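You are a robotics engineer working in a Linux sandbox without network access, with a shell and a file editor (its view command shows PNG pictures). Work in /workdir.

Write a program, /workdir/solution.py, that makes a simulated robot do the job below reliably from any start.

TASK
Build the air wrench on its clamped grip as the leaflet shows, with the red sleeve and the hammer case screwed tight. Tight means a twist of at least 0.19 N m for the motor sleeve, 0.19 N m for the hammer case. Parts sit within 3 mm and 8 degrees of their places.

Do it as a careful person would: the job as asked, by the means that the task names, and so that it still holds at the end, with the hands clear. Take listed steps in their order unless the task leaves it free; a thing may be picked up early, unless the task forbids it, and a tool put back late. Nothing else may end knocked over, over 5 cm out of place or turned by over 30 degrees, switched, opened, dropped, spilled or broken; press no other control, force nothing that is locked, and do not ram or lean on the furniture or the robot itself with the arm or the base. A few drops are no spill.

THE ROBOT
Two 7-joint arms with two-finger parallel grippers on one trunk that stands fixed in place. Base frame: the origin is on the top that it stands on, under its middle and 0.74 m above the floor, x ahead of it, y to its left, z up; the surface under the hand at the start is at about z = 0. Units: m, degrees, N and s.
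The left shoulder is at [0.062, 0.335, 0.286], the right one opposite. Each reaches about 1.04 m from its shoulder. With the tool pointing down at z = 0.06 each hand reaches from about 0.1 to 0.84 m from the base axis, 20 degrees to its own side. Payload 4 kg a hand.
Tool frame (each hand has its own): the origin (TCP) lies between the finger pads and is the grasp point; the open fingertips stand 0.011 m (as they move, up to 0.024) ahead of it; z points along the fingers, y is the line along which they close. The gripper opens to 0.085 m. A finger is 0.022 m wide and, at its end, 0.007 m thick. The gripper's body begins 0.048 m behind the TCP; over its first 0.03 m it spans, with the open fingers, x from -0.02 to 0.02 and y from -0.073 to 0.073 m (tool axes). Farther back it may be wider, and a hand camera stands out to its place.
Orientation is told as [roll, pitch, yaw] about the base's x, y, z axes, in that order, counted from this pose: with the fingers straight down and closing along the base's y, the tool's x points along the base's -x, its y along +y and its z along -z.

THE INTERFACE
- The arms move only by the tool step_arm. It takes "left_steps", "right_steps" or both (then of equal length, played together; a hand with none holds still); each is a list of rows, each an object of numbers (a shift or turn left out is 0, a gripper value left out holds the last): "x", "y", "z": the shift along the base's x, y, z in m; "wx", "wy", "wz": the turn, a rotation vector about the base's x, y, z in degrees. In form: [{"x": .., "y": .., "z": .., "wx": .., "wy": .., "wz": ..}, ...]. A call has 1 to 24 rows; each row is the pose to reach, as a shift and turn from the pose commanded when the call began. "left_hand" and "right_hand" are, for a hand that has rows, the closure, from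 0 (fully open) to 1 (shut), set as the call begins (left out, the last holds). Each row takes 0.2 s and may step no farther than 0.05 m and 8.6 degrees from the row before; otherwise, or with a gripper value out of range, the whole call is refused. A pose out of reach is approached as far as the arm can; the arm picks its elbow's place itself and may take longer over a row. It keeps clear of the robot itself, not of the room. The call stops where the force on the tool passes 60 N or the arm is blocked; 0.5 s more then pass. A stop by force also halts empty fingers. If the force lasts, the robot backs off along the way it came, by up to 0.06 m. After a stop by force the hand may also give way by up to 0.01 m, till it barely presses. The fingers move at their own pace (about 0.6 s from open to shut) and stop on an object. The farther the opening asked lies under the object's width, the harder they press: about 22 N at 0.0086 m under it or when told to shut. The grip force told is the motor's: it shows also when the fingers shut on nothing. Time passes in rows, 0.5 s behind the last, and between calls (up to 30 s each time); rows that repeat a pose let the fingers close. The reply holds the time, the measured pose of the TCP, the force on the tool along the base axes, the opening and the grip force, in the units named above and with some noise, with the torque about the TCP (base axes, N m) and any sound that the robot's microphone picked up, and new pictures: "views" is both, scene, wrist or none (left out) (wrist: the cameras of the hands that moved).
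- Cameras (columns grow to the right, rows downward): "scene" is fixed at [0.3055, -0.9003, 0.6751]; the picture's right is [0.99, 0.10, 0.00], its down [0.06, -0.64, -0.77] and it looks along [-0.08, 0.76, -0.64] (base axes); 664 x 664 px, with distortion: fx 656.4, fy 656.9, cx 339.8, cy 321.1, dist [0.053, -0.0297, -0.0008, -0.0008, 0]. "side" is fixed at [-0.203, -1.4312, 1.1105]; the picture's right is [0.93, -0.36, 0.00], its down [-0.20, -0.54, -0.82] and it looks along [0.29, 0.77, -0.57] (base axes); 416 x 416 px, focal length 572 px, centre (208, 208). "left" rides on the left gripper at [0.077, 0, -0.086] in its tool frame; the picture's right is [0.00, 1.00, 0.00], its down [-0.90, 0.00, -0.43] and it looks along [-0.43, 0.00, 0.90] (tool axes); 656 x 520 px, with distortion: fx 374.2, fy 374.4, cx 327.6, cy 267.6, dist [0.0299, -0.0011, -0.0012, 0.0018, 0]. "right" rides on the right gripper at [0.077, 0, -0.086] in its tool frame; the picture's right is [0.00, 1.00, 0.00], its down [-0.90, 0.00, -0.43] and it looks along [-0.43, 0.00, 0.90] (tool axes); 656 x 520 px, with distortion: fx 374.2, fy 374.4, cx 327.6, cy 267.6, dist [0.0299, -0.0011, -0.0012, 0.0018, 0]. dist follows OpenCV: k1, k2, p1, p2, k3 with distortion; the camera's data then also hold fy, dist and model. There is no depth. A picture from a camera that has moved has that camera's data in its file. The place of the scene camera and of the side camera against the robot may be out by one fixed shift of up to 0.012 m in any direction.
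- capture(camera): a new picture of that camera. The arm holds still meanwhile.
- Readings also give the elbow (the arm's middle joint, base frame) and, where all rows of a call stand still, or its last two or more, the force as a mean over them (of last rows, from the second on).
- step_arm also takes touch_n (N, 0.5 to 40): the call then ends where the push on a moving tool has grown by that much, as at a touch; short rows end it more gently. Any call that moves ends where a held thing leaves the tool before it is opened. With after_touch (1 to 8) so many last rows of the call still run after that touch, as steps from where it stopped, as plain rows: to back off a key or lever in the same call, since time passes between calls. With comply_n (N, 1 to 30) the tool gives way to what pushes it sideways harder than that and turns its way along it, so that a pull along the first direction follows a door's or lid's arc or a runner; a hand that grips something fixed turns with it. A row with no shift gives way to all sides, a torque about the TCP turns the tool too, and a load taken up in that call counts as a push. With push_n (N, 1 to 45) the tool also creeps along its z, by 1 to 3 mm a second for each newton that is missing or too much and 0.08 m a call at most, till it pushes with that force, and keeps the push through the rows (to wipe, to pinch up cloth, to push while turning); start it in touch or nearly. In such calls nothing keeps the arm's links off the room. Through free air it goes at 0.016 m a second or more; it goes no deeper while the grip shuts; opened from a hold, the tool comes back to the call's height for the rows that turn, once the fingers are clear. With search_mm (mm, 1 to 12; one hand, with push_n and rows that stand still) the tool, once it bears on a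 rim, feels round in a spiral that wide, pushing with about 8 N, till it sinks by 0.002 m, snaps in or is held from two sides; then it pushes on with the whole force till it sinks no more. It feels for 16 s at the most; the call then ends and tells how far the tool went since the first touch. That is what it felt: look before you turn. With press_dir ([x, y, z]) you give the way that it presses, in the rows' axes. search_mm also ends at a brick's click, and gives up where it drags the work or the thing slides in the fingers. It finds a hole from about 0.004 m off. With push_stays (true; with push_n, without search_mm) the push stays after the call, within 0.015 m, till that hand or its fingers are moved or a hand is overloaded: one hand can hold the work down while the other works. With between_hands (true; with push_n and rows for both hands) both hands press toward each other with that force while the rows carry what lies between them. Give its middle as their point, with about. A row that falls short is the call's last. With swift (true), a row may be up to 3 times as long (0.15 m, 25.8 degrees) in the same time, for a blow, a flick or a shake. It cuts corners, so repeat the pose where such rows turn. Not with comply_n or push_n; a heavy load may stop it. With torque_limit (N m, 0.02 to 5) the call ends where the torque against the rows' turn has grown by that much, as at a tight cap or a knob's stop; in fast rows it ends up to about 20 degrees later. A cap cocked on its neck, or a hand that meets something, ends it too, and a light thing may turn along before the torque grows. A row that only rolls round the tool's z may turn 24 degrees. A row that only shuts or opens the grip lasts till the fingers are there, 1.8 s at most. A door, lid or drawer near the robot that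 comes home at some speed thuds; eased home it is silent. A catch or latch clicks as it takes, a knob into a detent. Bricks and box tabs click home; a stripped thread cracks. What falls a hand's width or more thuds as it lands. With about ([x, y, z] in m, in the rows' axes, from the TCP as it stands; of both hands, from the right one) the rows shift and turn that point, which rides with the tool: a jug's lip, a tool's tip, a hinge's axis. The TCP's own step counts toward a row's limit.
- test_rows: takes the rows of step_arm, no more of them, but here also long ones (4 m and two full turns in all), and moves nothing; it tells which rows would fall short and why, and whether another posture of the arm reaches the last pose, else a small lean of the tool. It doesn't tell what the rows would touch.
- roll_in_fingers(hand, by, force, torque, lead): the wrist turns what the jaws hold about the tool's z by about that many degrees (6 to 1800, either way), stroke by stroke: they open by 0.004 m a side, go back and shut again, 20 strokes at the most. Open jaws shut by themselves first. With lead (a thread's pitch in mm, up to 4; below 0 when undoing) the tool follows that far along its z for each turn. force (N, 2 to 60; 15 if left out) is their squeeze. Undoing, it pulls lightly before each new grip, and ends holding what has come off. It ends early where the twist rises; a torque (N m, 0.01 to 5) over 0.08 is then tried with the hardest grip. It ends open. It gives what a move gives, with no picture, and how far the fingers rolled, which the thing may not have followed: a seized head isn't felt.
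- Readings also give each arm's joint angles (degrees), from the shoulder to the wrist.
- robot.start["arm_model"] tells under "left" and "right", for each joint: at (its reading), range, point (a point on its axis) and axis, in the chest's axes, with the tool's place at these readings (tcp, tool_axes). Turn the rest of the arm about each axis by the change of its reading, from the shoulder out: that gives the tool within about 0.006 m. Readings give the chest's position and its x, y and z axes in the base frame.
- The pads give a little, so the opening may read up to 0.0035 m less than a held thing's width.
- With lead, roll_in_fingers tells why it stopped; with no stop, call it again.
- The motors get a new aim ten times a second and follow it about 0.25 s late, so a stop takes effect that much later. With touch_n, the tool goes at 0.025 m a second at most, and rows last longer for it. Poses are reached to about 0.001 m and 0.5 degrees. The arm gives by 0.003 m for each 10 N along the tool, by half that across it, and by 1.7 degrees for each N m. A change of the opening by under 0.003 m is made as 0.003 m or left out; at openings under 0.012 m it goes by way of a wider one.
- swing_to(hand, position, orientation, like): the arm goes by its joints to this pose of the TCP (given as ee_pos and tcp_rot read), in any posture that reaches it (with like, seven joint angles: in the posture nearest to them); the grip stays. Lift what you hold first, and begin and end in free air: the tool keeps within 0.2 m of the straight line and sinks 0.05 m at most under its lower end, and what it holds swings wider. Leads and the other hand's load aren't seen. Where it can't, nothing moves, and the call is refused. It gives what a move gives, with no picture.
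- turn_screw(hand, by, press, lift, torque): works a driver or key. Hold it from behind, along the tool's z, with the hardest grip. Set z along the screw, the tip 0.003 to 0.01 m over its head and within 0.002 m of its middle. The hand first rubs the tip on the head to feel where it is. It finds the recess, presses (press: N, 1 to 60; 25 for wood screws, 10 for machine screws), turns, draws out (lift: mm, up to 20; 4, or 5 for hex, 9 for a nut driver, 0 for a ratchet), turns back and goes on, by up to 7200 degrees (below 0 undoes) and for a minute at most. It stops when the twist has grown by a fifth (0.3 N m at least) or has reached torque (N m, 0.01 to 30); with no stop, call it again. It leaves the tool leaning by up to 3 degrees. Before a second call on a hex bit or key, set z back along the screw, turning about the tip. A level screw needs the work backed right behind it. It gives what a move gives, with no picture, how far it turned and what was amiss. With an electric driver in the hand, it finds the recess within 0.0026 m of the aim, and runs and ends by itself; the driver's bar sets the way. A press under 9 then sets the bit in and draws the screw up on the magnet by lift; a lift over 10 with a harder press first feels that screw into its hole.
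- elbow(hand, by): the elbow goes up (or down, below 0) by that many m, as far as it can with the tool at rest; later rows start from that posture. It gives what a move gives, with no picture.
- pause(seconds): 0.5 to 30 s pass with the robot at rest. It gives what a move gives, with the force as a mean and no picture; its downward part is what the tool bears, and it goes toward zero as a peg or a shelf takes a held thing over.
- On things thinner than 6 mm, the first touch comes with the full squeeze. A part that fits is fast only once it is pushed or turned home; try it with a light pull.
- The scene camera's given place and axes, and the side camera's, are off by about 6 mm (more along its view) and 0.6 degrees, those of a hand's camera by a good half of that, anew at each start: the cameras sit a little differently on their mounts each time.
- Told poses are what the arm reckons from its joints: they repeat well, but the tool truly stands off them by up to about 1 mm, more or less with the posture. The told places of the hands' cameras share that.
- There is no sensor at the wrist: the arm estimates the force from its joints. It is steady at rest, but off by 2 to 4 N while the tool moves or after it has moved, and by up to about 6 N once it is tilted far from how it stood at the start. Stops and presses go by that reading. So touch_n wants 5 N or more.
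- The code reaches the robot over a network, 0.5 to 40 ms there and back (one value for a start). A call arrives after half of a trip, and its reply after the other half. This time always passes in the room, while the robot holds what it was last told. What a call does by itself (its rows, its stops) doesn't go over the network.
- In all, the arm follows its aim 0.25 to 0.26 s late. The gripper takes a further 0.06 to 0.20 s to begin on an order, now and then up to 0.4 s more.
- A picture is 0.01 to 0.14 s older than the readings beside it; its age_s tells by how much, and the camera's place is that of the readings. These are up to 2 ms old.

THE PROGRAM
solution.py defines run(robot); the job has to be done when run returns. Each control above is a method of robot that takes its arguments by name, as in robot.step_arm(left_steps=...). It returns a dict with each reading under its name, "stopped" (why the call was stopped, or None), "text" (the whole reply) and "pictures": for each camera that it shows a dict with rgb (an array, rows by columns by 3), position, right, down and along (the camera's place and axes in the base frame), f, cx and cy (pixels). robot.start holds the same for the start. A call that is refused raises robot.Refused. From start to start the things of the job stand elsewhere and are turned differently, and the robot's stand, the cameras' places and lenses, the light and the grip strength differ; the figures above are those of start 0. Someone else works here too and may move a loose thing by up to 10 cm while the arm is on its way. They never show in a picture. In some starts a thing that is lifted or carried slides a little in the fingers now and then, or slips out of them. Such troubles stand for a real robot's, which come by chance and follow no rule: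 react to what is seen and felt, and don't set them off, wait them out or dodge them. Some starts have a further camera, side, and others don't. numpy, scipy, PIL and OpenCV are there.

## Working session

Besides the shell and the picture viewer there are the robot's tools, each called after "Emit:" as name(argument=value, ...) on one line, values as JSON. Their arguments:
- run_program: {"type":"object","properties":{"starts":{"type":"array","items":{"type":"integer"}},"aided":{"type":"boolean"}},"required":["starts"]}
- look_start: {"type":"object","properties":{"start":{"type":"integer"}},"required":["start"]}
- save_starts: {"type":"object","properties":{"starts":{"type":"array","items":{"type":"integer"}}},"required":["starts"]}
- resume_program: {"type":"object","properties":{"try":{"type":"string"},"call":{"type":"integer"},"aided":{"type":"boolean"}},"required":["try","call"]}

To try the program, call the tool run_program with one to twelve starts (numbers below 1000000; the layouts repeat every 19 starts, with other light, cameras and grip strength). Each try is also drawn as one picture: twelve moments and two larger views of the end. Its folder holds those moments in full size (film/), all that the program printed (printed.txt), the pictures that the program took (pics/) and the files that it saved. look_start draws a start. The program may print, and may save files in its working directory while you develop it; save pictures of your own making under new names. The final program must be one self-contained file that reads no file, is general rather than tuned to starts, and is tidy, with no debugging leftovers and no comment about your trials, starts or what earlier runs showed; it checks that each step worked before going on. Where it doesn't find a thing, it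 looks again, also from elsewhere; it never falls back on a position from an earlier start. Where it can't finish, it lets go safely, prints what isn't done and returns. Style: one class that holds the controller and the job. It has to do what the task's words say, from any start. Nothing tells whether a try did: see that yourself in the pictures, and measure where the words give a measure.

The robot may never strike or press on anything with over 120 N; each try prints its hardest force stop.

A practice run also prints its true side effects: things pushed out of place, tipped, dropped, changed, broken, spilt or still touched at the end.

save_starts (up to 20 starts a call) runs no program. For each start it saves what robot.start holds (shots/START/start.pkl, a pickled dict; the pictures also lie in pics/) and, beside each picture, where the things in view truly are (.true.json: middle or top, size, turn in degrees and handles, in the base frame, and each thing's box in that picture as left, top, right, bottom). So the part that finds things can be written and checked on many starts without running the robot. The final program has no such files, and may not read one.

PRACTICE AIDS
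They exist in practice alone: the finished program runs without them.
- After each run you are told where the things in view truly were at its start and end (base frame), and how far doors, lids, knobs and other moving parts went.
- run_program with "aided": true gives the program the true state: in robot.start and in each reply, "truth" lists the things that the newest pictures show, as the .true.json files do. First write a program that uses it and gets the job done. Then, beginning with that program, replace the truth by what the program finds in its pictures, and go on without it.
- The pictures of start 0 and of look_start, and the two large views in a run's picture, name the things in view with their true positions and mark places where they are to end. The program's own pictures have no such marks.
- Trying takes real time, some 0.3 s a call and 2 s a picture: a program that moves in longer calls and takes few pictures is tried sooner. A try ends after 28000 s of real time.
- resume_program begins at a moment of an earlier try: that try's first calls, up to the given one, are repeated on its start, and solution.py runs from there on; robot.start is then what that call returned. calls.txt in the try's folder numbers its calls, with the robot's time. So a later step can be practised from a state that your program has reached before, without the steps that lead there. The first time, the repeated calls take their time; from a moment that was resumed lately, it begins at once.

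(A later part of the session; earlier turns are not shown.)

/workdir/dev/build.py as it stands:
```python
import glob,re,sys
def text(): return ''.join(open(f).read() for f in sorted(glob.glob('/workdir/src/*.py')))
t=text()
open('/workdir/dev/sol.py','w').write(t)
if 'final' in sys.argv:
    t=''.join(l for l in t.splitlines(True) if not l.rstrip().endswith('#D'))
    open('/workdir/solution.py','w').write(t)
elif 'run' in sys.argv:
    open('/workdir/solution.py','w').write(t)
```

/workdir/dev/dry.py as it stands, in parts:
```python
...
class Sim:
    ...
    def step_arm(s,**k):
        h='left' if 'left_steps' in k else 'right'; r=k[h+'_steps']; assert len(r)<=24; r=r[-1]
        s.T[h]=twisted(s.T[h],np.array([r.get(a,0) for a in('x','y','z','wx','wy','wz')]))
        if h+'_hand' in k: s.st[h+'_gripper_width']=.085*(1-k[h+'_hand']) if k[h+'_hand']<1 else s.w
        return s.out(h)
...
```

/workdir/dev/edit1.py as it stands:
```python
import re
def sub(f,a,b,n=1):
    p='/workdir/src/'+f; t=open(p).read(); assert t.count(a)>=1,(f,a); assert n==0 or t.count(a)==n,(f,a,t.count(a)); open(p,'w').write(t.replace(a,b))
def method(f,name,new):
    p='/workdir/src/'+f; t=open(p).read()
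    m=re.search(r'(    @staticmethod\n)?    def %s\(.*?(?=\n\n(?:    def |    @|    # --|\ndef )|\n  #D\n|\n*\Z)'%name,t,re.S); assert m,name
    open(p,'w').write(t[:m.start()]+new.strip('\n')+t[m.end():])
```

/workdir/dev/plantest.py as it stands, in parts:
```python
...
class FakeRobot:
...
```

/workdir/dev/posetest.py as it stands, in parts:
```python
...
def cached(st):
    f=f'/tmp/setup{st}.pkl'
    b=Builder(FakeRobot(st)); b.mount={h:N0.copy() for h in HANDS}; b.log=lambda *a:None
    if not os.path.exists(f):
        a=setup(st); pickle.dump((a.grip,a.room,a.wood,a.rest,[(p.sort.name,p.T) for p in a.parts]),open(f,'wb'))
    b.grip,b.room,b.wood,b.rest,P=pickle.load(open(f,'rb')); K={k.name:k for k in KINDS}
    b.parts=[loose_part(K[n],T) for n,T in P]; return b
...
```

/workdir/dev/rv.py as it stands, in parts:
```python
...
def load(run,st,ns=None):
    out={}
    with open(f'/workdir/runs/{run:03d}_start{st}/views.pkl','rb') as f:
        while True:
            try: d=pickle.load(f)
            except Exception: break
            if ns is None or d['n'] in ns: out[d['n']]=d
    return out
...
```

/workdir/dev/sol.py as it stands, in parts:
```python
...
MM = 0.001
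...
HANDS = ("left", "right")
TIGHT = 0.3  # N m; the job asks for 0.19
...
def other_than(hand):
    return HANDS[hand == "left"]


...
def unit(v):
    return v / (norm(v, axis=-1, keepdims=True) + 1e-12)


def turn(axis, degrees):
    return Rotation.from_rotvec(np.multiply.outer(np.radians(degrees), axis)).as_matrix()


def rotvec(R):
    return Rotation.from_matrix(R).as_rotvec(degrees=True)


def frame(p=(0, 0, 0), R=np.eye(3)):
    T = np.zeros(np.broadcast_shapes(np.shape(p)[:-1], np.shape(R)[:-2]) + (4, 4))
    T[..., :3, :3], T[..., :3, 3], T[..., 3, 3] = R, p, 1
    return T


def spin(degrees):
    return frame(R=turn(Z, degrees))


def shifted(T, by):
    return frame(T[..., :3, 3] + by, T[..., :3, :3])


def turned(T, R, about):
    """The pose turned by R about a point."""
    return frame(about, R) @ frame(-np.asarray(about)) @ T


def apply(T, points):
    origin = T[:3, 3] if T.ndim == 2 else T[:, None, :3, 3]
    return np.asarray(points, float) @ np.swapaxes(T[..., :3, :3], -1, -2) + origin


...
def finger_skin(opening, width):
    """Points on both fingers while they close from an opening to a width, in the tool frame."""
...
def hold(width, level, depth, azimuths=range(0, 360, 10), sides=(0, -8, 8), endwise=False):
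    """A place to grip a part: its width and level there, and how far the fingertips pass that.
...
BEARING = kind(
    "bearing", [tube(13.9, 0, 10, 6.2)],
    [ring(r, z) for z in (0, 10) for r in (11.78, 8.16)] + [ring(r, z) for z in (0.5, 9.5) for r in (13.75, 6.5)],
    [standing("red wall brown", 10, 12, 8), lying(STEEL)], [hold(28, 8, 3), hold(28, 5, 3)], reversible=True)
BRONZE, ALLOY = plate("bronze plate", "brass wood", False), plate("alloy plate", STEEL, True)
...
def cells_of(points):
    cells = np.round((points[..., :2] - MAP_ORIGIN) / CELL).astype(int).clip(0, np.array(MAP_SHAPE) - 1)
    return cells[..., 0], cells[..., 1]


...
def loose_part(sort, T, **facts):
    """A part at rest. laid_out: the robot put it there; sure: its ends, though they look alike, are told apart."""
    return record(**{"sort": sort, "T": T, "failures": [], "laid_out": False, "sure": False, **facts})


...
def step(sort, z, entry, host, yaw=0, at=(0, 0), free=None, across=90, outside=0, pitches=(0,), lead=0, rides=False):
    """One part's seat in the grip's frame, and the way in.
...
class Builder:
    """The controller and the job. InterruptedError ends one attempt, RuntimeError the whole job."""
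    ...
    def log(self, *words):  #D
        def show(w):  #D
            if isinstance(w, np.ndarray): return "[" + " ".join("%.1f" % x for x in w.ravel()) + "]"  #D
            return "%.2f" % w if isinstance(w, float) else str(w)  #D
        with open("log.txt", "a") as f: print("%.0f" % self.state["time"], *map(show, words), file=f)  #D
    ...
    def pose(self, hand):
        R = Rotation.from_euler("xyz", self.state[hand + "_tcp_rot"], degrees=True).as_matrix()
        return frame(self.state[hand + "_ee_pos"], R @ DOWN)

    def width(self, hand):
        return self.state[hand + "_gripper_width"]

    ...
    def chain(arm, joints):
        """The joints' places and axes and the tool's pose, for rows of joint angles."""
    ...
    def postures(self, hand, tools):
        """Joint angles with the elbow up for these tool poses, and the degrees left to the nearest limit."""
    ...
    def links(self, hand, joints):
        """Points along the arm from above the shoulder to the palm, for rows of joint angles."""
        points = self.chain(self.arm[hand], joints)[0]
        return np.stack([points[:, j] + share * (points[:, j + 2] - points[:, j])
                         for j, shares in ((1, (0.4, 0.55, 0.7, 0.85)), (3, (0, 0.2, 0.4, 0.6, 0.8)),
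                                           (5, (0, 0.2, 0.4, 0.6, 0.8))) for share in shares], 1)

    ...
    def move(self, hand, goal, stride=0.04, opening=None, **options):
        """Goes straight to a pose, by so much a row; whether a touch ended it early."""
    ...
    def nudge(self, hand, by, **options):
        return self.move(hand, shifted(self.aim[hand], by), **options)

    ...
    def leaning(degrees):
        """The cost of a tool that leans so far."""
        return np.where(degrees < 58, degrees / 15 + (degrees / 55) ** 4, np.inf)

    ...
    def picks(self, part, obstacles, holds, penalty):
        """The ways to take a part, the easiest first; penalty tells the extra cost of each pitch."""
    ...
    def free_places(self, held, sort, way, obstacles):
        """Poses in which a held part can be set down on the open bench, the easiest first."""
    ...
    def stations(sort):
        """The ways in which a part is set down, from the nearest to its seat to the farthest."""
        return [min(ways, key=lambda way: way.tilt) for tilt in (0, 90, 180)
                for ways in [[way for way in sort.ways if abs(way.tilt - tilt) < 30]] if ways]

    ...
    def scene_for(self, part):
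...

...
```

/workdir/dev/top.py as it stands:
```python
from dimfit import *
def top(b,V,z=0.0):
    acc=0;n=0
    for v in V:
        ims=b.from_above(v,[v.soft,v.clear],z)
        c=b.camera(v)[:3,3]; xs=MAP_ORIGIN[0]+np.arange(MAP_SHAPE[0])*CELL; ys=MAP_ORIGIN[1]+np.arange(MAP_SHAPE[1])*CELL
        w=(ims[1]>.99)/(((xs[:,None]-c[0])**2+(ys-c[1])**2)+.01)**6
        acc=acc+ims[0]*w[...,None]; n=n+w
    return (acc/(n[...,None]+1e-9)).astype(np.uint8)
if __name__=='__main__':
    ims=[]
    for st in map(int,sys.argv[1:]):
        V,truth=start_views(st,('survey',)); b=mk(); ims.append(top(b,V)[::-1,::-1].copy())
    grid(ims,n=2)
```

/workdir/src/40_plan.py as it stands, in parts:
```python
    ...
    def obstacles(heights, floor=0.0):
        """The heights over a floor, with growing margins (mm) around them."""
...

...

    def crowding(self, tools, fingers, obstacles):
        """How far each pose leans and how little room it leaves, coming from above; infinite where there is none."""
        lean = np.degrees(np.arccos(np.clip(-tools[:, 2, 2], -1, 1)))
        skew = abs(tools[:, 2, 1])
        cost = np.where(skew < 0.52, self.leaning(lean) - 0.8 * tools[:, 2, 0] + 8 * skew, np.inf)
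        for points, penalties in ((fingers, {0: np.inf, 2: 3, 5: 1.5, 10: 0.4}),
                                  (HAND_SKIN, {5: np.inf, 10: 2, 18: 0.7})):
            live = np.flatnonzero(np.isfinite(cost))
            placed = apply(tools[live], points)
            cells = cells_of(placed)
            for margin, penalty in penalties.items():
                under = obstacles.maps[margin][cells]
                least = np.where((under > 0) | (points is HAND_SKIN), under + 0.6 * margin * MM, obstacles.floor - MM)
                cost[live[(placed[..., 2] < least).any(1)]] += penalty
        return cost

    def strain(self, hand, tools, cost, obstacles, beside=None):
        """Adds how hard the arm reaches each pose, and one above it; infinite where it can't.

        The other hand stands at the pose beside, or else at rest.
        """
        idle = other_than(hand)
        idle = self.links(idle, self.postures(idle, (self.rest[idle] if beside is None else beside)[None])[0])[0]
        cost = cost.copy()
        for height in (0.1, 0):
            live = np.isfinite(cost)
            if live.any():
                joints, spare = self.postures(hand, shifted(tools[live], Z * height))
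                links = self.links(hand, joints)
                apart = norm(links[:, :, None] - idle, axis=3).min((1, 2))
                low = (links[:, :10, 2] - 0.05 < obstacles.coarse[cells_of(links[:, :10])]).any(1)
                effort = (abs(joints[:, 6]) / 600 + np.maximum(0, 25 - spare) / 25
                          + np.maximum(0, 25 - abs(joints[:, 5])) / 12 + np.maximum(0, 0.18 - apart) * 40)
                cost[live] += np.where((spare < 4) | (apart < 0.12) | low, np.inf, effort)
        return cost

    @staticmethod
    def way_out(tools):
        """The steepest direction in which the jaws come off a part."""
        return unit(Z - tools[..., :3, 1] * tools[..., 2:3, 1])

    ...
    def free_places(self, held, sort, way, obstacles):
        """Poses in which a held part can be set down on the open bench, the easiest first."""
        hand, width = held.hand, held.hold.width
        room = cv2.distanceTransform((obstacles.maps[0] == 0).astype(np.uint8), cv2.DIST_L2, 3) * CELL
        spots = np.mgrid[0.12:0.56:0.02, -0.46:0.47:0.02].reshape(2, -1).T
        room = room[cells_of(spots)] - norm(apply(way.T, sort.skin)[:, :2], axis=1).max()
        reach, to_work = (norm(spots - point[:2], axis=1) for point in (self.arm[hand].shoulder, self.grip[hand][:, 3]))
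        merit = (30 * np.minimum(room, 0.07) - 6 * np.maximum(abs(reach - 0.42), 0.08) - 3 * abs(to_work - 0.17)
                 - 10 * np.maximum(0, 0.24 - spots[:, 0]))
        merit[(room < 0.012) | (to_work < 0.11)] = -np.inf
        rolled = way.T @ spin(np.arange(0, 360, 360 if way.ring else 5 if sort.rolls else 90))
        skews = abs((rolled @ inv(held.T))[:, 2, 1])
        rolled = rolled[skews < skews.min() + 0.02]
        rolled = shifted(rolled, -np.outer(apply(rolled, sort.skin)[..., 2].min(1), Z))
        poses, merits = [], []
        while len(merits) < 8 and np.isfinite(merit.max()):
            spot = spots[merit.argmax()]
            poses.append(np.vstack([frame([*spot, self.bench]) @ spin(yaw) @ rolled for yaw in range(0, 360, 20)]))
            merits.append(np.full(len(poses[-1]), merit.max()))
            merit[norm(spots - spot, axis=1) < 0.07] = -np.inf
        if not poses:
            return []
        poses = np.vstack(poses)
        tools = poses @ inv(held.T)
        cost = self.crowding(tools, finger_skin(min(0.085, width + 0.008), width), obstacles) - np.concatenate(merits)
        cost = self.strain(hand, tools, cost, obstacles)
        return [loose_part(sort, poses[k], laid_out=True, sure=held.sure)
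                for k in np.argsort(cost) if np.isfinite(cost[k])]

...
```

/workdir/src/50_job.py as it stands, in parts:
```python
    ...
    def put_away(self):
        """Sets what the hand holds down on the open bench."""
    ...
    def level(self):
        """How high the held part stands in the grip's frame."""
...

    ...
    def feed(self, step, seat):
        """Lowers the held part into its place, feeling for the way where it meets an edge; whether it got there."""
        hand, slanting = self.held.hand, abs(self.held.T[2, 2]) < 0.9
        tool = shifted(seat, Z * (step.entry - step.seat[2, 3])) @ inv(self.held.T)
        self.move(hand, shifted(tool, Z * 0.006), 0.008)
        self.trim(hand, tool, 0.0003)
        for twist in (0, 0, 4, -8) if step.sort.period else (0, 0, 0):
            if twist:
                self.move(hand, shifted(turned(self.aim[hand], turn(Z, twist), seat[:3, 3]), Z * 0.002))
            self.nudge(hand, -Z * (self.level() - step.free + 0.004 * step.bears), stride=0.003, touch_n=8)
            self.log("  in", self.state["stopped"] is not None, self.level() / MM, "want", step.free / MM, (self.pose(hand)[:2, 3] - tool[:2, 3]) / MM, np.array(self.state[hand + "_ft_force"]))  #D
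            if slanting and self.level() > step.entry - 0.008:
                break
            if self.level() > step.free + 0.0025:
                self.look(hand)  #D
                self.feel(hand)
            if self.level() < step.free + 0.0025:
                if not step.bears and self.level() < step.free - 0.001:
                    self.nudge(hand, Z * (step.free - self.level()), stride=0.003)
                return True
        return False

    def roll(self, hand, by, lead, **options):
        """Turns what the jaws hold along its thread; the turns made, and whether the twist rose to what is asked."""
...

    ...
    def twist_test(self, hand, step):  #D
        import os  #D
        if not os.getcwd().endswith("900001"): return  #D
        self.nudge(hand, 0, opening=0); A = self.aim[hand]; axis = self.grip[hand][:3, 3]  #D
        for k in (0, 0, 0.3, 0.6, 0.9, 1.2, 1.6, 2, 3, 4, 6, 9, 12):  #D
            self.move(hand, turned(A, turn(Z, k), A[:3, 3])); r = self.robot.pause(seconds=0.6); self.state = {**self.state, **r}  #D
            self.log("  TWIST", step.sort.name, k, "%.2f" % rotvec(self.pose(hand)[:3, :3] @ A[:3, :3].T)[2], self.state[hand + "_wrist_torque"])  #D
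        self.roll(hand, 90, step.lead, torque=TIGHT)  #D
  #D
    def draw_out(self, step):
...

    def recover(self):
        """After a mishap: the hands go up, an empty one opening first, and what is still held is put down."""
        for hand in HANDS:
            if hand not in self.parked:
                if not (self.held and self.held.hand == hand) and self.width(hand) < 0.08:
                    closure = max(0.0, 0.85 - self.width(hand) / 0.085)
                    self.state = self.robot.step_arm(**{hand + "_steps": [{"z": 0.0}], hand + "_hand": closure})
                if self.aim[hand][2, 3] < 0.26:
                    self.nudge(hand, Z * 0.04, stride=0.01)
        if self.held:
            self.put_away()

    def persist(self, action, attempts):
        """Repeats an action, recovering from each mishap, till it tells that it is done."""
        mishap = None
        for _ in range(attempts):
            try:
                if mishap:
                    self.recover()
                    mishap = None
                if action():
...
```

```bash
cd /workdir/dev; cat o1.txt; cat > apartstat.py <<'E'
from plantest import *
import glob,re
b=Builder(FakeRobot(0))
def dense(hand,j):
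    p=b.chain(b.arm[hand],np.array([j]))[0][0]
    return np.vstack([np.linspace(p[i],p[i+2],15) for i in (1,3,5)])
rows=[]
for f in sorted(glob.glob('../runs/01[4-7]_start*/log.txt')):
    J={}; L=open(f).read().splitlines()
    for i,l in enumerate(L):
        v=[np.array(x.split(),float) for x in re.findall(r'\[([-0-9. ]*)\]',l)]
        if ' swing ' in l:
            h=l.split()[2]; J[h]=v[0]; ok=True; j=v[0]
        elif 'REFUSED' in l and i+1<len(L) and 'finds no way' in L[i+1]:
            h=L[i+1].split()[3]; ok=False; j=v[1]
        else: continue
        o=other_than(h)
        if o in J:
            A,B=dense(h,j),dense(o,J[o]); D=norm(A[:,None]-B,axis=2); k=np.unravel_index(D.argmin(),D.shape)
            d2=norm(b.links(h,np.array([j]))[0][:,None]-b.links(o,np.array([J[o]]))[0],axis=2).min()
            pole=norm(A[:,:2],axis=1); own=norm(A[30:,:2]-b.arm[h].shoulder[:2],axis=1).min()
            rows.append((D.min(),ok,d2,k[0],k[1],pole.min(),own,f.split('/')[2][4:],l.split()[0],h))
rows.sort(key=lambda r:r[0])
for r in [r for r in rows if r[0]<0.16 and r[4]<15 or not r[1]]: print('%.3f %s %.3f %d %d pole %.3f own %.3f'%r[:7],*r[7:])
E
python3 apartstat.py | head -60
```

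```text
bronze plate 0 6 / 6 [] ['bron l w52 p0 s0 2.5']
0.115 True 0.115 29 8 pole 0.120 own 0.458 start1015 1418 left
0.118 True 0.130 29 4 pole 0.120 own 0.634 start3012 425 right
0.124 False 0.127 35 1 pole 0.091 own 0.551 start1000 234 right
0.125 True 0.125 29 5 pole 0.102 own 0.564 start3011 280 left
0.125 True 0.126 29 5 pole 0.101 own 0.564 start900001 214 left
0.126 True 0.126 29 12 pole 0.094 own 0.550 start1000 248 right
0.126 True 0.200 31 0 pole 0.089 own 0.547 start3013 745 left
0.126 True 0.126 29 5 pole 0.128 own 0.655 start1001 174 left
0.127 True 0.140 31 3 pole 0.121 own 0.603 start3013 184 right
0.139 True 0.148 29 4 pole 0.133 own 0.624 start3002 677 left
0.140 True 0.153 35 0 pole 0.086 own 0.533 start1003 171 right
0.140 True 0.141 29 5 pole 0.107 own 0.547 start1000 234 right
0.141 True 0.154 35 0 pole 0.089 own 0.532 start1003 202 right
0.144 True 0.183 29 2 pole 0.123 own 0.430 start1002 627 right
0.146 True 0.183 37 0 pole 0.149 own 0.668 start1000 183 right
0.147 True 0.169 40 0 pole 0.148 own 0.656 start1008 1220 left
0.148 True 0.187 36 0 pole 0.090 own 0.495 start3007 464 right
0.149 True 0.185 29 2 pole 0.109 own 0.404 start1013 620 right
0.149 True 0.178 36 0 pole 0.145 own 0.676 start3011 212 right
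0.149 True 0.188 36 0 pole 0.102 own 0.504 start3009 573 right
0.150 True 0.180 36 0 pole 0.148 own 0.676 start900001 147 right
0.152 True 0.162 29 4 pole 0.143 own 0.631 start3004 193 right
0.153 False 0.209 38 0 pole 0.164 own 0.668 start1010 1468 left
0.155 True 0.190 37 0 pole 0.156 own 0.627 start1005 998 right
0.155 True 0.189 37 0 pole 0.156 own 0.627 start1002 1217 left
0.160 True 0.183 37 0 pole 0.137 own 0.550 start3005 747 left
0.172 False 0.235 39 0 pole 0.184 own 0.659 start1010 1481 left
0.656 False 0.656 9 8 pole 0.340 own 0.101 start1010 1492 right
```

```bash
cd /workdir/dev; sleep 120; cat o1.txt
```

```text
bronze plate 0 6 / 6 [] ['bron l w52 p0 s0 2.5']
```

```bash
cd /workdir/dev; pkill -f posetest; cat > t.py <<'E'
from posetest import *
b=cached(0)
for sort in (BRONZE,ALLOY,BEARING):
  for wi in range(1,len(sort.ways)):
    way=sort.ways[wi]
    b.parts=[]; p=loose_part(sort,frame([0.36,0.2,b.bench])@spin(30)@way.T); b.parts=[p]
    sc=b.scene_for(p)
    for to in b.stations(sort):
        if abs(to.tilt-way.tilt)!=90: continue
        t0=time.time(); P=b.picks(p,sc.bench,sort.holds,lambda pitch:b.leaning(abs(pitch-to.tilt)))
        seen={}
        for k in P:
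            key=(k.hand,k.hold.identity,k.grasp[1],k.grasp[2])
            if key not in seen and k.hand=='left' and len(seen)<10: seen[key]=(round(k.cost,1),k.grasp.tolist(),len(b.free_places(k,sort,to,sc.open)))
        print(sort.name,way.tilt,'->',to.tilt,len(P),list(seen.values()),'%.0fs'%(time.time()-t0),flush=True)
E
timeout 500 python3 t.py
```

```text
bronze plate 180 -> 90 28 [(np.float64(8.1), [210.0, 145.0, 0.0], 27), (np.float64(8.6), [210.0, 135.0, 0.0], 42), (np.float64(9.4), [210.0, 145.0, -8.0], 26), (np.float64(9.9), [210.0, 135.0, -8.0], 42), (np.float64(12.1), [20.0, -145.0, 8.0], 0), (np.float64(13.8), [20.0, -145.0, 0.0], 0)] 0s
bronze plate 90 -> 0 76 [(np.float64(9.1), [80.0, 45.0, 0.0], 0), (np.float64(9.1), [80.0, 50.0, 0.0], 0), (np.float64(9.2), [80.0, 40.0, 0.0], 0), (np.float64(9.3), [80.0, 55.0, 0.0], 0), (np.float64(9.4), [90.0, 45.0, -8.0], 0), (np.float64(9.4), [90.0, 50.0, -8.0], 0), (np.float64(9.5), [90.0, 40.0, -8.0], 0), (np.float64(9.6), [90.0, 55.0, -8.0], 0), (np.float64(10.1), [270.0, -45.0, 8.0], 0), (np.float64(10.1), [270.0, -50.0, 8.0], 0)] 0s
bronze plate 90 -> 180 78 [(np.float64(10.4), [90.0, 135.0, 0.0], 0), (np.float64(10.6), [270.0, -130.0, -8.0], 0), (np.float64(10.6), [270.0, -135.0, -8.0], 0), (np.float64(10.8), [270.0, -135.0, 0.0], 0), (np.float64(10.8), [270.0, -130.0, 0.0], 0), (np.float64(11.5), [270.0, -145.0, -8.0], 0), (np.float64(11.7), [90.0, 135.0, -8.0], 0), (np.float64(12.1), [270.0, -135.0, 8.0], 0), (np.float64(12.1), [270.0, -130.0, 8.0], 0), (np.float64(13.6), [270.0, -145.0, 0.0], 0)] 0s
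alloy plate 180 -> 90 28 [(np.float64(8.1), [210.0, 145.0, 0.0], 27), (np.float64(8.6), [210.0, 135.0, 0.0], 42), (np.float64(9.4), [210.0, 145.0, -8.0], 26), (np.float64(9.9), [210.0, 135.0, -8.0], 42), (np.float64(12.1), [20.0, -145.0, 8.0], 0), (np.float64(13.8), [20.0, -145.0, 0.0], 0)] 0s
alloy plate 90 -> 0 76 [(np.float64(9.1), [80.0, 45.0, 0.0], 0), (np.float64(9.1), [80.0, 50.0, 0.0], 0), (np.float64(9.2), [80.0, 40.0, 0.0], 0), (np.float64(9.3), [80.0, 55.0, 0.0], 0), (np.float64(9.4), [90.0, 45.0, -8.0], 0), (np.float64(9.4), [90.0, 50.0, -8.0], 0), (np.float64(9.5), [90.0, 40.0, -8.0], 0), (np.float64(9.6), [90.0, 55.0, -8.0], 0), (np.float64(10.1), [270.0, -45.0, 8.0], 0), (np.float64(10.1), [270.0, -50.0, 8.0], 0)] 0s
alloy plate 90 -> 180 78 [(np.float64(10.4), [90.0, 135.0, 0.0], 0), (np.float64(10.6), [270.0, -130.0, -8.0], 0), (np.float64(10.6), [270.0, -135.0, -8.0], 0), (np.float64(10.8), [270.0, -135.0, 0.0], 0), (np.float64(10.8), [270.0, -130.0, 0.0], 0), (np.float64(11.5), [270.0, -145.0, -8.0], 0), (np.float64(11.7), [90.0, 135.0, -8.0], 0), (np.float64(12.1), [270.0, -135.0, 8.0], 0), (np.float64(12.1), [270.0, -130.0, 8.0], 0), (np.float64(13.6), [270.0, -145.0, 0.0], 0)] 0s
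bearing 90 -> 0 206 [(np.float64(10.7), [270.0, -45.0, 0.0], 0), (np.float64(11.0), [90.0, 45.0, 0.0], 0), (np.float64(11.7), [90.0, 40.0, 0.0], 0), (np.float64(11.8), [70.0, 45.0, 0.0], 0), (np.float64(12.2), [80.0, 45.0, -8.0], 0), (np.float64(12.2), [80.0, 50.0, -8.0], 0), (np.float64(12.4), [80.0, 55.0, -8.0], 0), (np.float64(12.5), [70.0, 50.0, 0.0], 0), (np.float64(12.7), [70.0, 55.0, 0.0], 0), (np.float64(13.0), [80.0, 40.0, -8.0], 0)] 0s
```

```bash
cd /workdir/dev; cp -r ../src ../src_v5; cat > e1.py <<'E'
from edit1 import *
sub('40_plan.py','''    def crowding(self, tools, fingers, obstacles):
        """How far each pose leans and how little room it leaves, coming from above; infinite where there is none."""
''','''    def crowding(self, tools, fingers, obstacles, sink=0.0):
        """How far each pose leans and how little room it leaves, coming from above; infinite where there is none.

        The floor may stop the fingers short of the pose by as much as sink.
        """
        floor = obstacles.floor - sink - MM
''')
sub('40_plan.py','under + 0.6 * margin * MM, obstacles.floor - MM)','under + 0.6 * margin * MM, floor)')
sub('40_plan.py','''        """Poses in which a held part can be set down on the open bench, the easiest first."""
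''','''        """Poses in which a held part can be set down on the open bench, the easiest first.

        A flat part that is held at a slant may be let go a little over the bench.
        """
''')
sub('40_plan.py','''        cost = self.crowding(tools, finger_skin(min(0.085, width + 0.008), width), obstacles) - np.concatenate(merits)
        cost = self.strain(hand, tools, cost, obstacles)
''','''        sink = 0.007 * (bool(way.ring) and sort.height < sort.radius)
        cost = self.crowding(tools, finger_skin(min(0.085, width + 0.008), width), obstacles, sink)
        cost = self.strain(hand, tools, cost - np.concatenate(merits), obstacles)
''')
method('40_plan.py','strain','''
    def strain(self, hand, tools, cost, obstacles, beside=None):
        """Adds how hard the arm reaches each pose, and one above it; infinite where it can't.

        The other hand stands at the pose beside, or else at rest.
        """
        idle = other_than(hand)
        other = self.links(idle, self.postures(idle, (self.rest[idle] if beside is None else beside)[None])[0])[0]
        other = np.vstack([other, self.arm[idle].shoulder + np.outer((-0.08, 0, 0.08), Z)])
        cost = cost.copy()
        for height in (0.1, 0):
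            live = np.isfinite(cost)
            if live.any():
                poses = shifted(tools[live], Z * height)
                joints, spare = self.postures(hand, poses)
                links = np.hstack([self.links(hand, joints), apply(poses, [[0.06, 0, -0.13]])])
                apart = norm(links[:, :, None] - other, axis=3).min((1, 2))
                low = (links[:, :10, 2] - 0.05 < obstacles.coarse[cells_of(links[:, :10])]).any(1)
                effort = (abs(joints[:, 6]) / 600 + np.maximum(0, 25 - spare) / 25
                          + np.maximum(0, 25 - abs(joints[:, 5])) / 12 + np.maximum(0, 0.18 - apart) * 40
                          + np.maximum(0, 0.14 - apart) * 200 * (beside is None))
                cost[live] += np.where((spare < 4) | (apart < 0.12) | low, np.inf, effort)
        return cost
''')
sub('50_job.py','''                    self.nudge(hand, Z * (step.free - self.level()), stride=0.003)
                return True
''','''                    self.nudge(hand, Z * (step.free - self.level()), stride=0.003)
                return True
            if norm((self.aim[hand] - tool)[:2, 3]) > 0.003:
                break
''')
method('50_job.py','recover','''
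    def recover(self):
        """After a mishap: the hands go up, an empty one opening first, and what is still held is put down.

        A hand that the robot itself is in the way of also makes for the open bench.
        """
        cornered = "would meet" in self.state["text"]
        for hand in HANDS:
            if hand not in self.parked:
                if not (self.held and self.held.hand == hand) and self.width(hand) < 0.08:
                    closure = max(0.0, 0.85 - self.width(hand) / 0.085)
                    self.state = self.robot.step_arm(**{hand + "_steps": [{"z": 0.0}], hand + "_hand": closure})
                if cornered:
                    aside = unit((self.arm[hand].shoulder + 0.4 * X - self.aim[hand][:3, 3]) * [1, 1, 0])
                    self.nudge(hand, aside * 0.04 + Z * 0.025, stride=0.005, touch_n=12)
                if self.aim[hand][2, 3] < 0.26:
                    self.nudge(hand, Z * 0.04, stride=0.01)
        if self.held:
            self.put_away()
''')
sub('50_job.py','''        self.nudge(hand, 0, opening=0); A = self.aim[hand]; axis = self.grip[hand][:3, 3]  #D
        for k in (0, 0, 0.3, 0.6, 0.9, 1.2, 1.6, 2, 3, 4, 6, 9, 12):  #D
            self.move(hand, turned(A, turn(Z, k), A[:3, 3])); r = self.robot.pause(seconds=0.6); self.state = {**self.state, **r}  #D
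            self.log("  TWIST", step.sort.name, k, "%.2f" % rotvec(self.pose(hand)[:3, :3] @ A[:3, :3].T)[2], self.state[hand + "_wrist_torque"])  #D
        self.roll(hand, 90, step.lead, torque=TIGHT)  #D
''','''        for torque in (0.45, 0.6, 0.8, 1.1):  #D
            self.log("  LADDER", torque); self.roll(hand, 180, step.lead, torque=torque); self.log("  ", self.state["text"][-300:].replace("\\n", " | "))  #D
            self.nudge(hand, 0, opening=0); A = self.aim[hand]  #D
            for k in (0, 0, 0.6, 1.2, 1.6, 2, 2.5, 3, 4, 6):  #D
                self.move(hand, turned(A, turn(Z, k), A[:3, 3])); r = self.robot.pause(seconds=0.6); self.state = {**self.state, **r}  #D
                self.log("  TWIST", step.sort.name, k, "%.2f" % rotvec(self.pose(hand)[:3, :3] @ A[:3, :3].T)[2], "%.2f" % self.state[hand + "_wrist_torque"][2])  #D
        self.roll(hand, 180, step.lead, torque=TIGHT)  #D
''')
E
python3 e1.py; cd ..; python3 dev/build.py; cd dev; python3 -c "
import pickle; s=pickle.load(open('../shots/0/start.pkl','rb')); print([k for k in s], s.get('text','')[:50])"; timeout 200 python3 t.py | sed 's/np.float64//g' | cut -c1-330
```

```text
['stopped', 'text', 'time', 'left_ee_pos', 'left_tcp_rot', 'left_ft_force', 'left_wrist_torque', 'left_gripper_width', 'left_finger_force', 'left_joint angles', 'left_elbow', 'right_ee_pos', 'right_tcp_rot', 'right_ft_force', 'right_wrist_torque', 'right_gripper_width', 'right_finger_force', 'right_joint angles', 'right_elbow', 'chest position', 'chest axes', 'pictures', 'arm_model'] time: 0.0
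left_ee_pos: [0.3664, 0.0832, 0.363]
lef
bronze plate 180 -> 90 28 [((8.1), [210.0, 145.0, 0.0], 27), ((8.6), [210.0, 135.0, 0.0], 42), ((9.4), [210.0, 145.0, -8.0], 26), ((9.9), [210.0, 135.0, -8.0], 42), ((12.1), [20.0, -145.0, 8.0], 0), ((13.8), [20.0, -145.0, 0.0], 0)] 0s
bronze plate 90 -> 0 76 [((9.1), [80.0, 45.0, 0.0], 0), ((9.1), [80.0, 50.0, 0.0], 0), ((9.2), [80.0, 40.0, 0.0], 57), ((9.3), [80.0, 55.0, 0.0], 0), ((9.4), [90.0, 45.0, -8.0], 0), ((9.4), [90.0, 50.0, -8.0], 0), ((9.5), [90.0, 40.0, -8.0], 0), ((9.6), [90.0, 55.0, -8.0], 0), ((10.1), [270.0, -45.0, 8.0], 0), ((10.1), [270.0, -
bronze plate 90 -> 180 78 [((10.4), [90.0, 135.0, 0.0], 0), ((10.6), [270.0, -130.0, -8.0], 0), ((10.6), [270.0, -135.0, -8.0], 0), ((10.8), [270.0, -135.0, 0.0], 0), ((10.8), [270.0, -130.0, 0.0], 0), ((11.5), [270.0, -145.0, -8.0], 0), ((11.7), [90.0, 135.0, -8.0], 36), ((12.1), [270.0, -135.0, 8.0], 47), ((12.1), [270.0, -130
alloy plate 180 -> 90 28 [((8.1), [210.0, 145.0, 0.0], 27), ((8.6), [210.0, 135.0, 0.0], 42), ((9.4), [210.0, 145.0, -8.0], 26), ((9.9), [210.0, 135.0, -8.0], 42), ((12.1), [20.0, -145.0, 8.0], 0), ((13.8), [20.0, -145.0, 0.0], 0)] 0s
alloy plate 90 -> 0 76 [((9.1), [80.0, 45.0, 0.0], 0), ((9.1), [80.0, 50.0, 0.0], 0), ((9.2), [80.0, 40.0, 0.0], 57), ((9.3), [80.0, 55.0, 0.0], 0), ((9.4), [90.0, 45.0, -8.0], 0), ((9.4), [90.0, 50.0, -8.0], 0), ((9.5), [90.0, 40.0, -8.0], 0), ((9.6), [90.0, 55.0, -8.0], 0), ((10.1), [270.0, -45.0, 8.0], 0), ((10.1), [270.0, -5
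alloy plate 90 -> 180 78 [((10.4), [90.0, 135.0, 0.0], 0), ((10.6), [270.0, -130.0, -8.0], 0), ((10.6), [270.0, -135.0, -8.0], 0), ((10.8), [270.0, -135.0, 0.0], 0), ((10.8), [270.0, -130.0, 0.0], 0), ((11.5), [270.0, -145.0, -8.0], 0), ((11.7), [90.0, 135.0, -8.0], 36), ((12.1), [270.0, -135.0, 8.0], 47), ((12.1), [270.0, -130.
bearing 90 -> 0 206 [((10.7), [270.0, -45.0, 0.0], 40), ((11.0), [90.0, 45.0, 0.0], 42), ((11.7), [90.0, 40.0, 0.0], 52), ((11.8), [70.0, 45.0, 0.0], 0), ((12.2), [80.0, 45.0, -8.0], 0), ((12.2), [80.0, 50.0, -8.0], 0), ((12.4), [80.0, 55.0, -8.0], 0), ((12.5), [70.0, 50.0, 0.0], 0), ((12.7), [70.0, 55.0, 0.0], 0), ((13.0), [80.
```

```bash
cd /workdir/dev; python3 - <<'E'
from edit1 import *
sub('40_plan.py','sink = 0.007 * (','sink = 0.009 * (')
E
cd ..; python3 dev/build.py; cd dev; (timeout 570 python3 posetest.py 5 bronze bush spring > o1.txt 2>&1 &) ; timeout 570 python3 posetest.py 5 bearing sleeve case anvil alloy > o2.txt 2>&1; cat o1.txt o2.txt
```

```text
bronze plate 0 5 / 5 [] ['bron l w52 p0 s0 2.5']
bronze plate 180 5 / 5 [] ['bron r w52 p-135 s0 13.1>89', 'bron r w52 p55 s0 12.3>0', 'bron r w52 p0 s0 1.4']
bronze plate 90 5 / 5 [] ['bron l w52 p55 s0 11.5>0', 'bron l w52 p0 s0 1.0']
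bush 0 5 / 5 [] ['bush r w18 p0 s0 4.3']
sleeve 90 5 / 5 [] ['slee l w60 p-45 s0 10.2>0', 'slee r w60 p0 s0 0.0']
sleeve 0 5 / 5 [] ['slee l w60 p0 s0 1.0']
sleeve 180 5 / 5 [] ['slee l w60 p0 s0 0.3']
case 94.2 5 / 5 [] ['case l w54 p-90 s0 8.2>94', 'case l w54 p50 s0 11.7>0', 'case l w54 p0 s0 0.0']
case 0 5 / 5 [] ['case l w54 p0 s0 0.0']
case 180 5 / 5 [] ['case r w54 p-130 s0 12.1>94', 'case l w54 p-55 s0 11.6>0', 'case l w54 p0 s0 0.0']
alloy plate 0 5 / 5 [] ['allo l w52 p0 s8 7.5']
alloy plate 180 5 / 5 [] ['allo l w52 p-135 s0 12.3>89', 'allo l w52 p55 s0 11.6>0', 'allo l w52 p0 s0 0.1']
alloy plate 90 5 / 5 [] ['allo r w52 p45 s0 12.9>0', 'allo r w52 p0 s0 0.3']
anvil 96.4 5 / 5 [] ['anvi l w20 p105 s0 6.0>96', 'anvi l w20 p55 s0 10.0']
anvil 180 5 / 5 [] ['anvi l w7 p-130 s0 9.0>96', 'anvi l w20 p50 s0 9.9']
bearing 0 5 / 5 [] ['bear r w28 p0 s0 0.9']
bearing 90 5 / 5 [] ['bear r w28 p-40 s0 10.6>0', 'bear r w28 p0 s0 0.6']
```

```bash
cd /workdir/dev; pkill -f posetest; python3 - <<'E'
from edit1 import *
sub('40_plan.py','sort.height < sort.radius)','sort.height < 1.5 * sort.radius)')
sub('40_plan.py','A flat part that is held','A squat part that is held')
E
cd ..; python3 dev/build.py; cd dev; (timeout 400 python3 posetest.py 8 bush > o1.txt 2>&1 &) ; timeout 400 python3 posetest.py 8 spring  > o2.txt 2>&1; sleep 20; cat o1.txt o2.txt
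```

```text
bush 0 8 / 8 [] ['bush r w18 p0 s0 0.0']
bush 90 8 / 8 [] ['bush l w18 p-40 s-8 11.9>0', 'bush r w18 p0 s0 0.0']
spring 0 8 / 8 [] ['spri r w16 p0 s0 0.0']
spring 90 8 / 8 [] ['spri l w16 p-40 s0 10.8>0', 'spri r w16 p0 s0 0.0']
```

```bash
cd /workdir/dev; (timeout 570 python3 plantest.py 0 1 2 3 4 5 > o1.txt 2>&1 &) ; timeout 570 python3 plantest.py 6 7 8 9 10 11 > o2.txt 2>&1; sleep 15; cat o1.txt o2.txt
```

```text
0 9s 8s [] || | allo l w52 p-15 s0 5.2>0 | cage l w44 p0 s8 4.7 | pin l w8 p15 s0 5.9>0 | anvi l w20 p-50 s0 11.2 | case r w54 p50 s0 11.7>0
1 9s 8s [] || | slee r w60 p-55 s0 14.5>0 | anvi l w20 p-90 s0 6.4>96 | anvi l w20 p50 s0 11.1 | case l w55 p-120 s0 12.5>94 | case l w54 p50 s0 11.7>0
2 9s 8s [] || | bear r w28 p-15 s0 6.2>0 | slee l w60 p-45 s0 10.9>0 | anvi r w7 p105 s0 9.2>96 | anvi l w20 p50 s0 11.0 | case r w54 p-50 s0 12.6>0
3 7s 7s [] || | slee l w60 p-50 s0 9.9>0 | anvi r w20 p-130 s0 12.2>96 | anvi r w20 p55 s0 11.2 | case r w54 p50 s0 11.6>0
4 10s 7s [] || | allo r w52 p15 s-8 7.2>0 | slee r w60 p45 s0 10.8>0 | pin r w8 p0 s0 3.9 | anvi l w20 p-90 s0 5.9>96 | anvi r w20 p-45 s0 10.3 | case r w54 p-90 s0 7.5>94 | case r w54 p-50 s0 10.5>0
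5 10s 9s [] | spri l w16 p0 s-8 2.0>0 || | vane r w3 p0 s-4 8.8 | bear l w28 p-30 s0 8.9>0 | slee l w60 p-50 s0 10.3>0 | pin r w8 p-30 s0 8.0>0 | anvi l w20 p-45 s0 11.5 | case l w54 p-45 s0 11.7>0
6 9s 7s [] | slee r w60 p-55 s8 14.5>0 | spri l w16 p0 s8 2.5>0 || | pin l w8 p0 s8 3.3 | anvi r w7 p105 s0 7.6>96 | anvi r w20 p-45 s0 11.8 | case r w54 p-105 s0 8.3>94 | case l w54 p50 s0 11.7>0
7 9s 8s [] | pin r w8 p0 s0 1.3>0 || | allo l w52 p-30 s0 8.7>0 | slee l w60 p-55 s0 10.2>0 | anvi r w20 p90 s0 6.5>96 | anvi r w20 p-50 s0 11.3 | case l w54 p-55 s0 14.2>0
8 7s 7s [] || | bear l w28 p0 s8 4.0 | slee r w60 p55 s0 10.6>0 | anvi l w20 p90 s0 6.3>96 | anvi l w20 p55 s0 11.1 | case r w54 p50 s0 11.6>0
9 9s 8s [] | bush r w18 p0 s8 2.1>0 || | bron l w52 p-30 s0 8.4>0 | roto l w12 p0 s8 10.7 | slee l w60 p-50 s0 12.2>0 | anvi r w20 p-90 s0 5.8>96 | anvi l w20 p55 s0 11.7 | case r w54 p45 s0 12.2>0
10 11s 7s [] | slee r w60 p55 s-8 19.0>0 || | allo r w52 p-15 s0 8.6>0 | bear r w28 p-15 s0 5.6>0 | pin l w8 p15 s0 4.9>0 | anvi l w20 p90 s0 6.1>96 | anvi r w20 p50 s0 12.4 | case l w54 p-40 s0 10.8>0
11 6s 8s [] || | cyli r w52 p0 s8 11.0 | slee l w60 p-50 s0 10.8>0 | anvi r w20 p-105 s0 6.4>96 | anvi r w20 p-45 s0 11.6 | case r w54 p-50 s0 11.5>0
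```

```bash
cd /workdir; python3 dev/build.py run; cd dev; timeout 500 python3 dry.py 0 2>&1 | tail -5
```

```text
Trying again: the thread doesn't take the sleeve
Trying again: the thread doesn't take the sleeve
0 True 97 looks 15s ["MISHAP the thread doesn'", "MISHAP the thread doesn'", '  watch 6.26455869548744']
[3, 3, 3, 3, 3]
```

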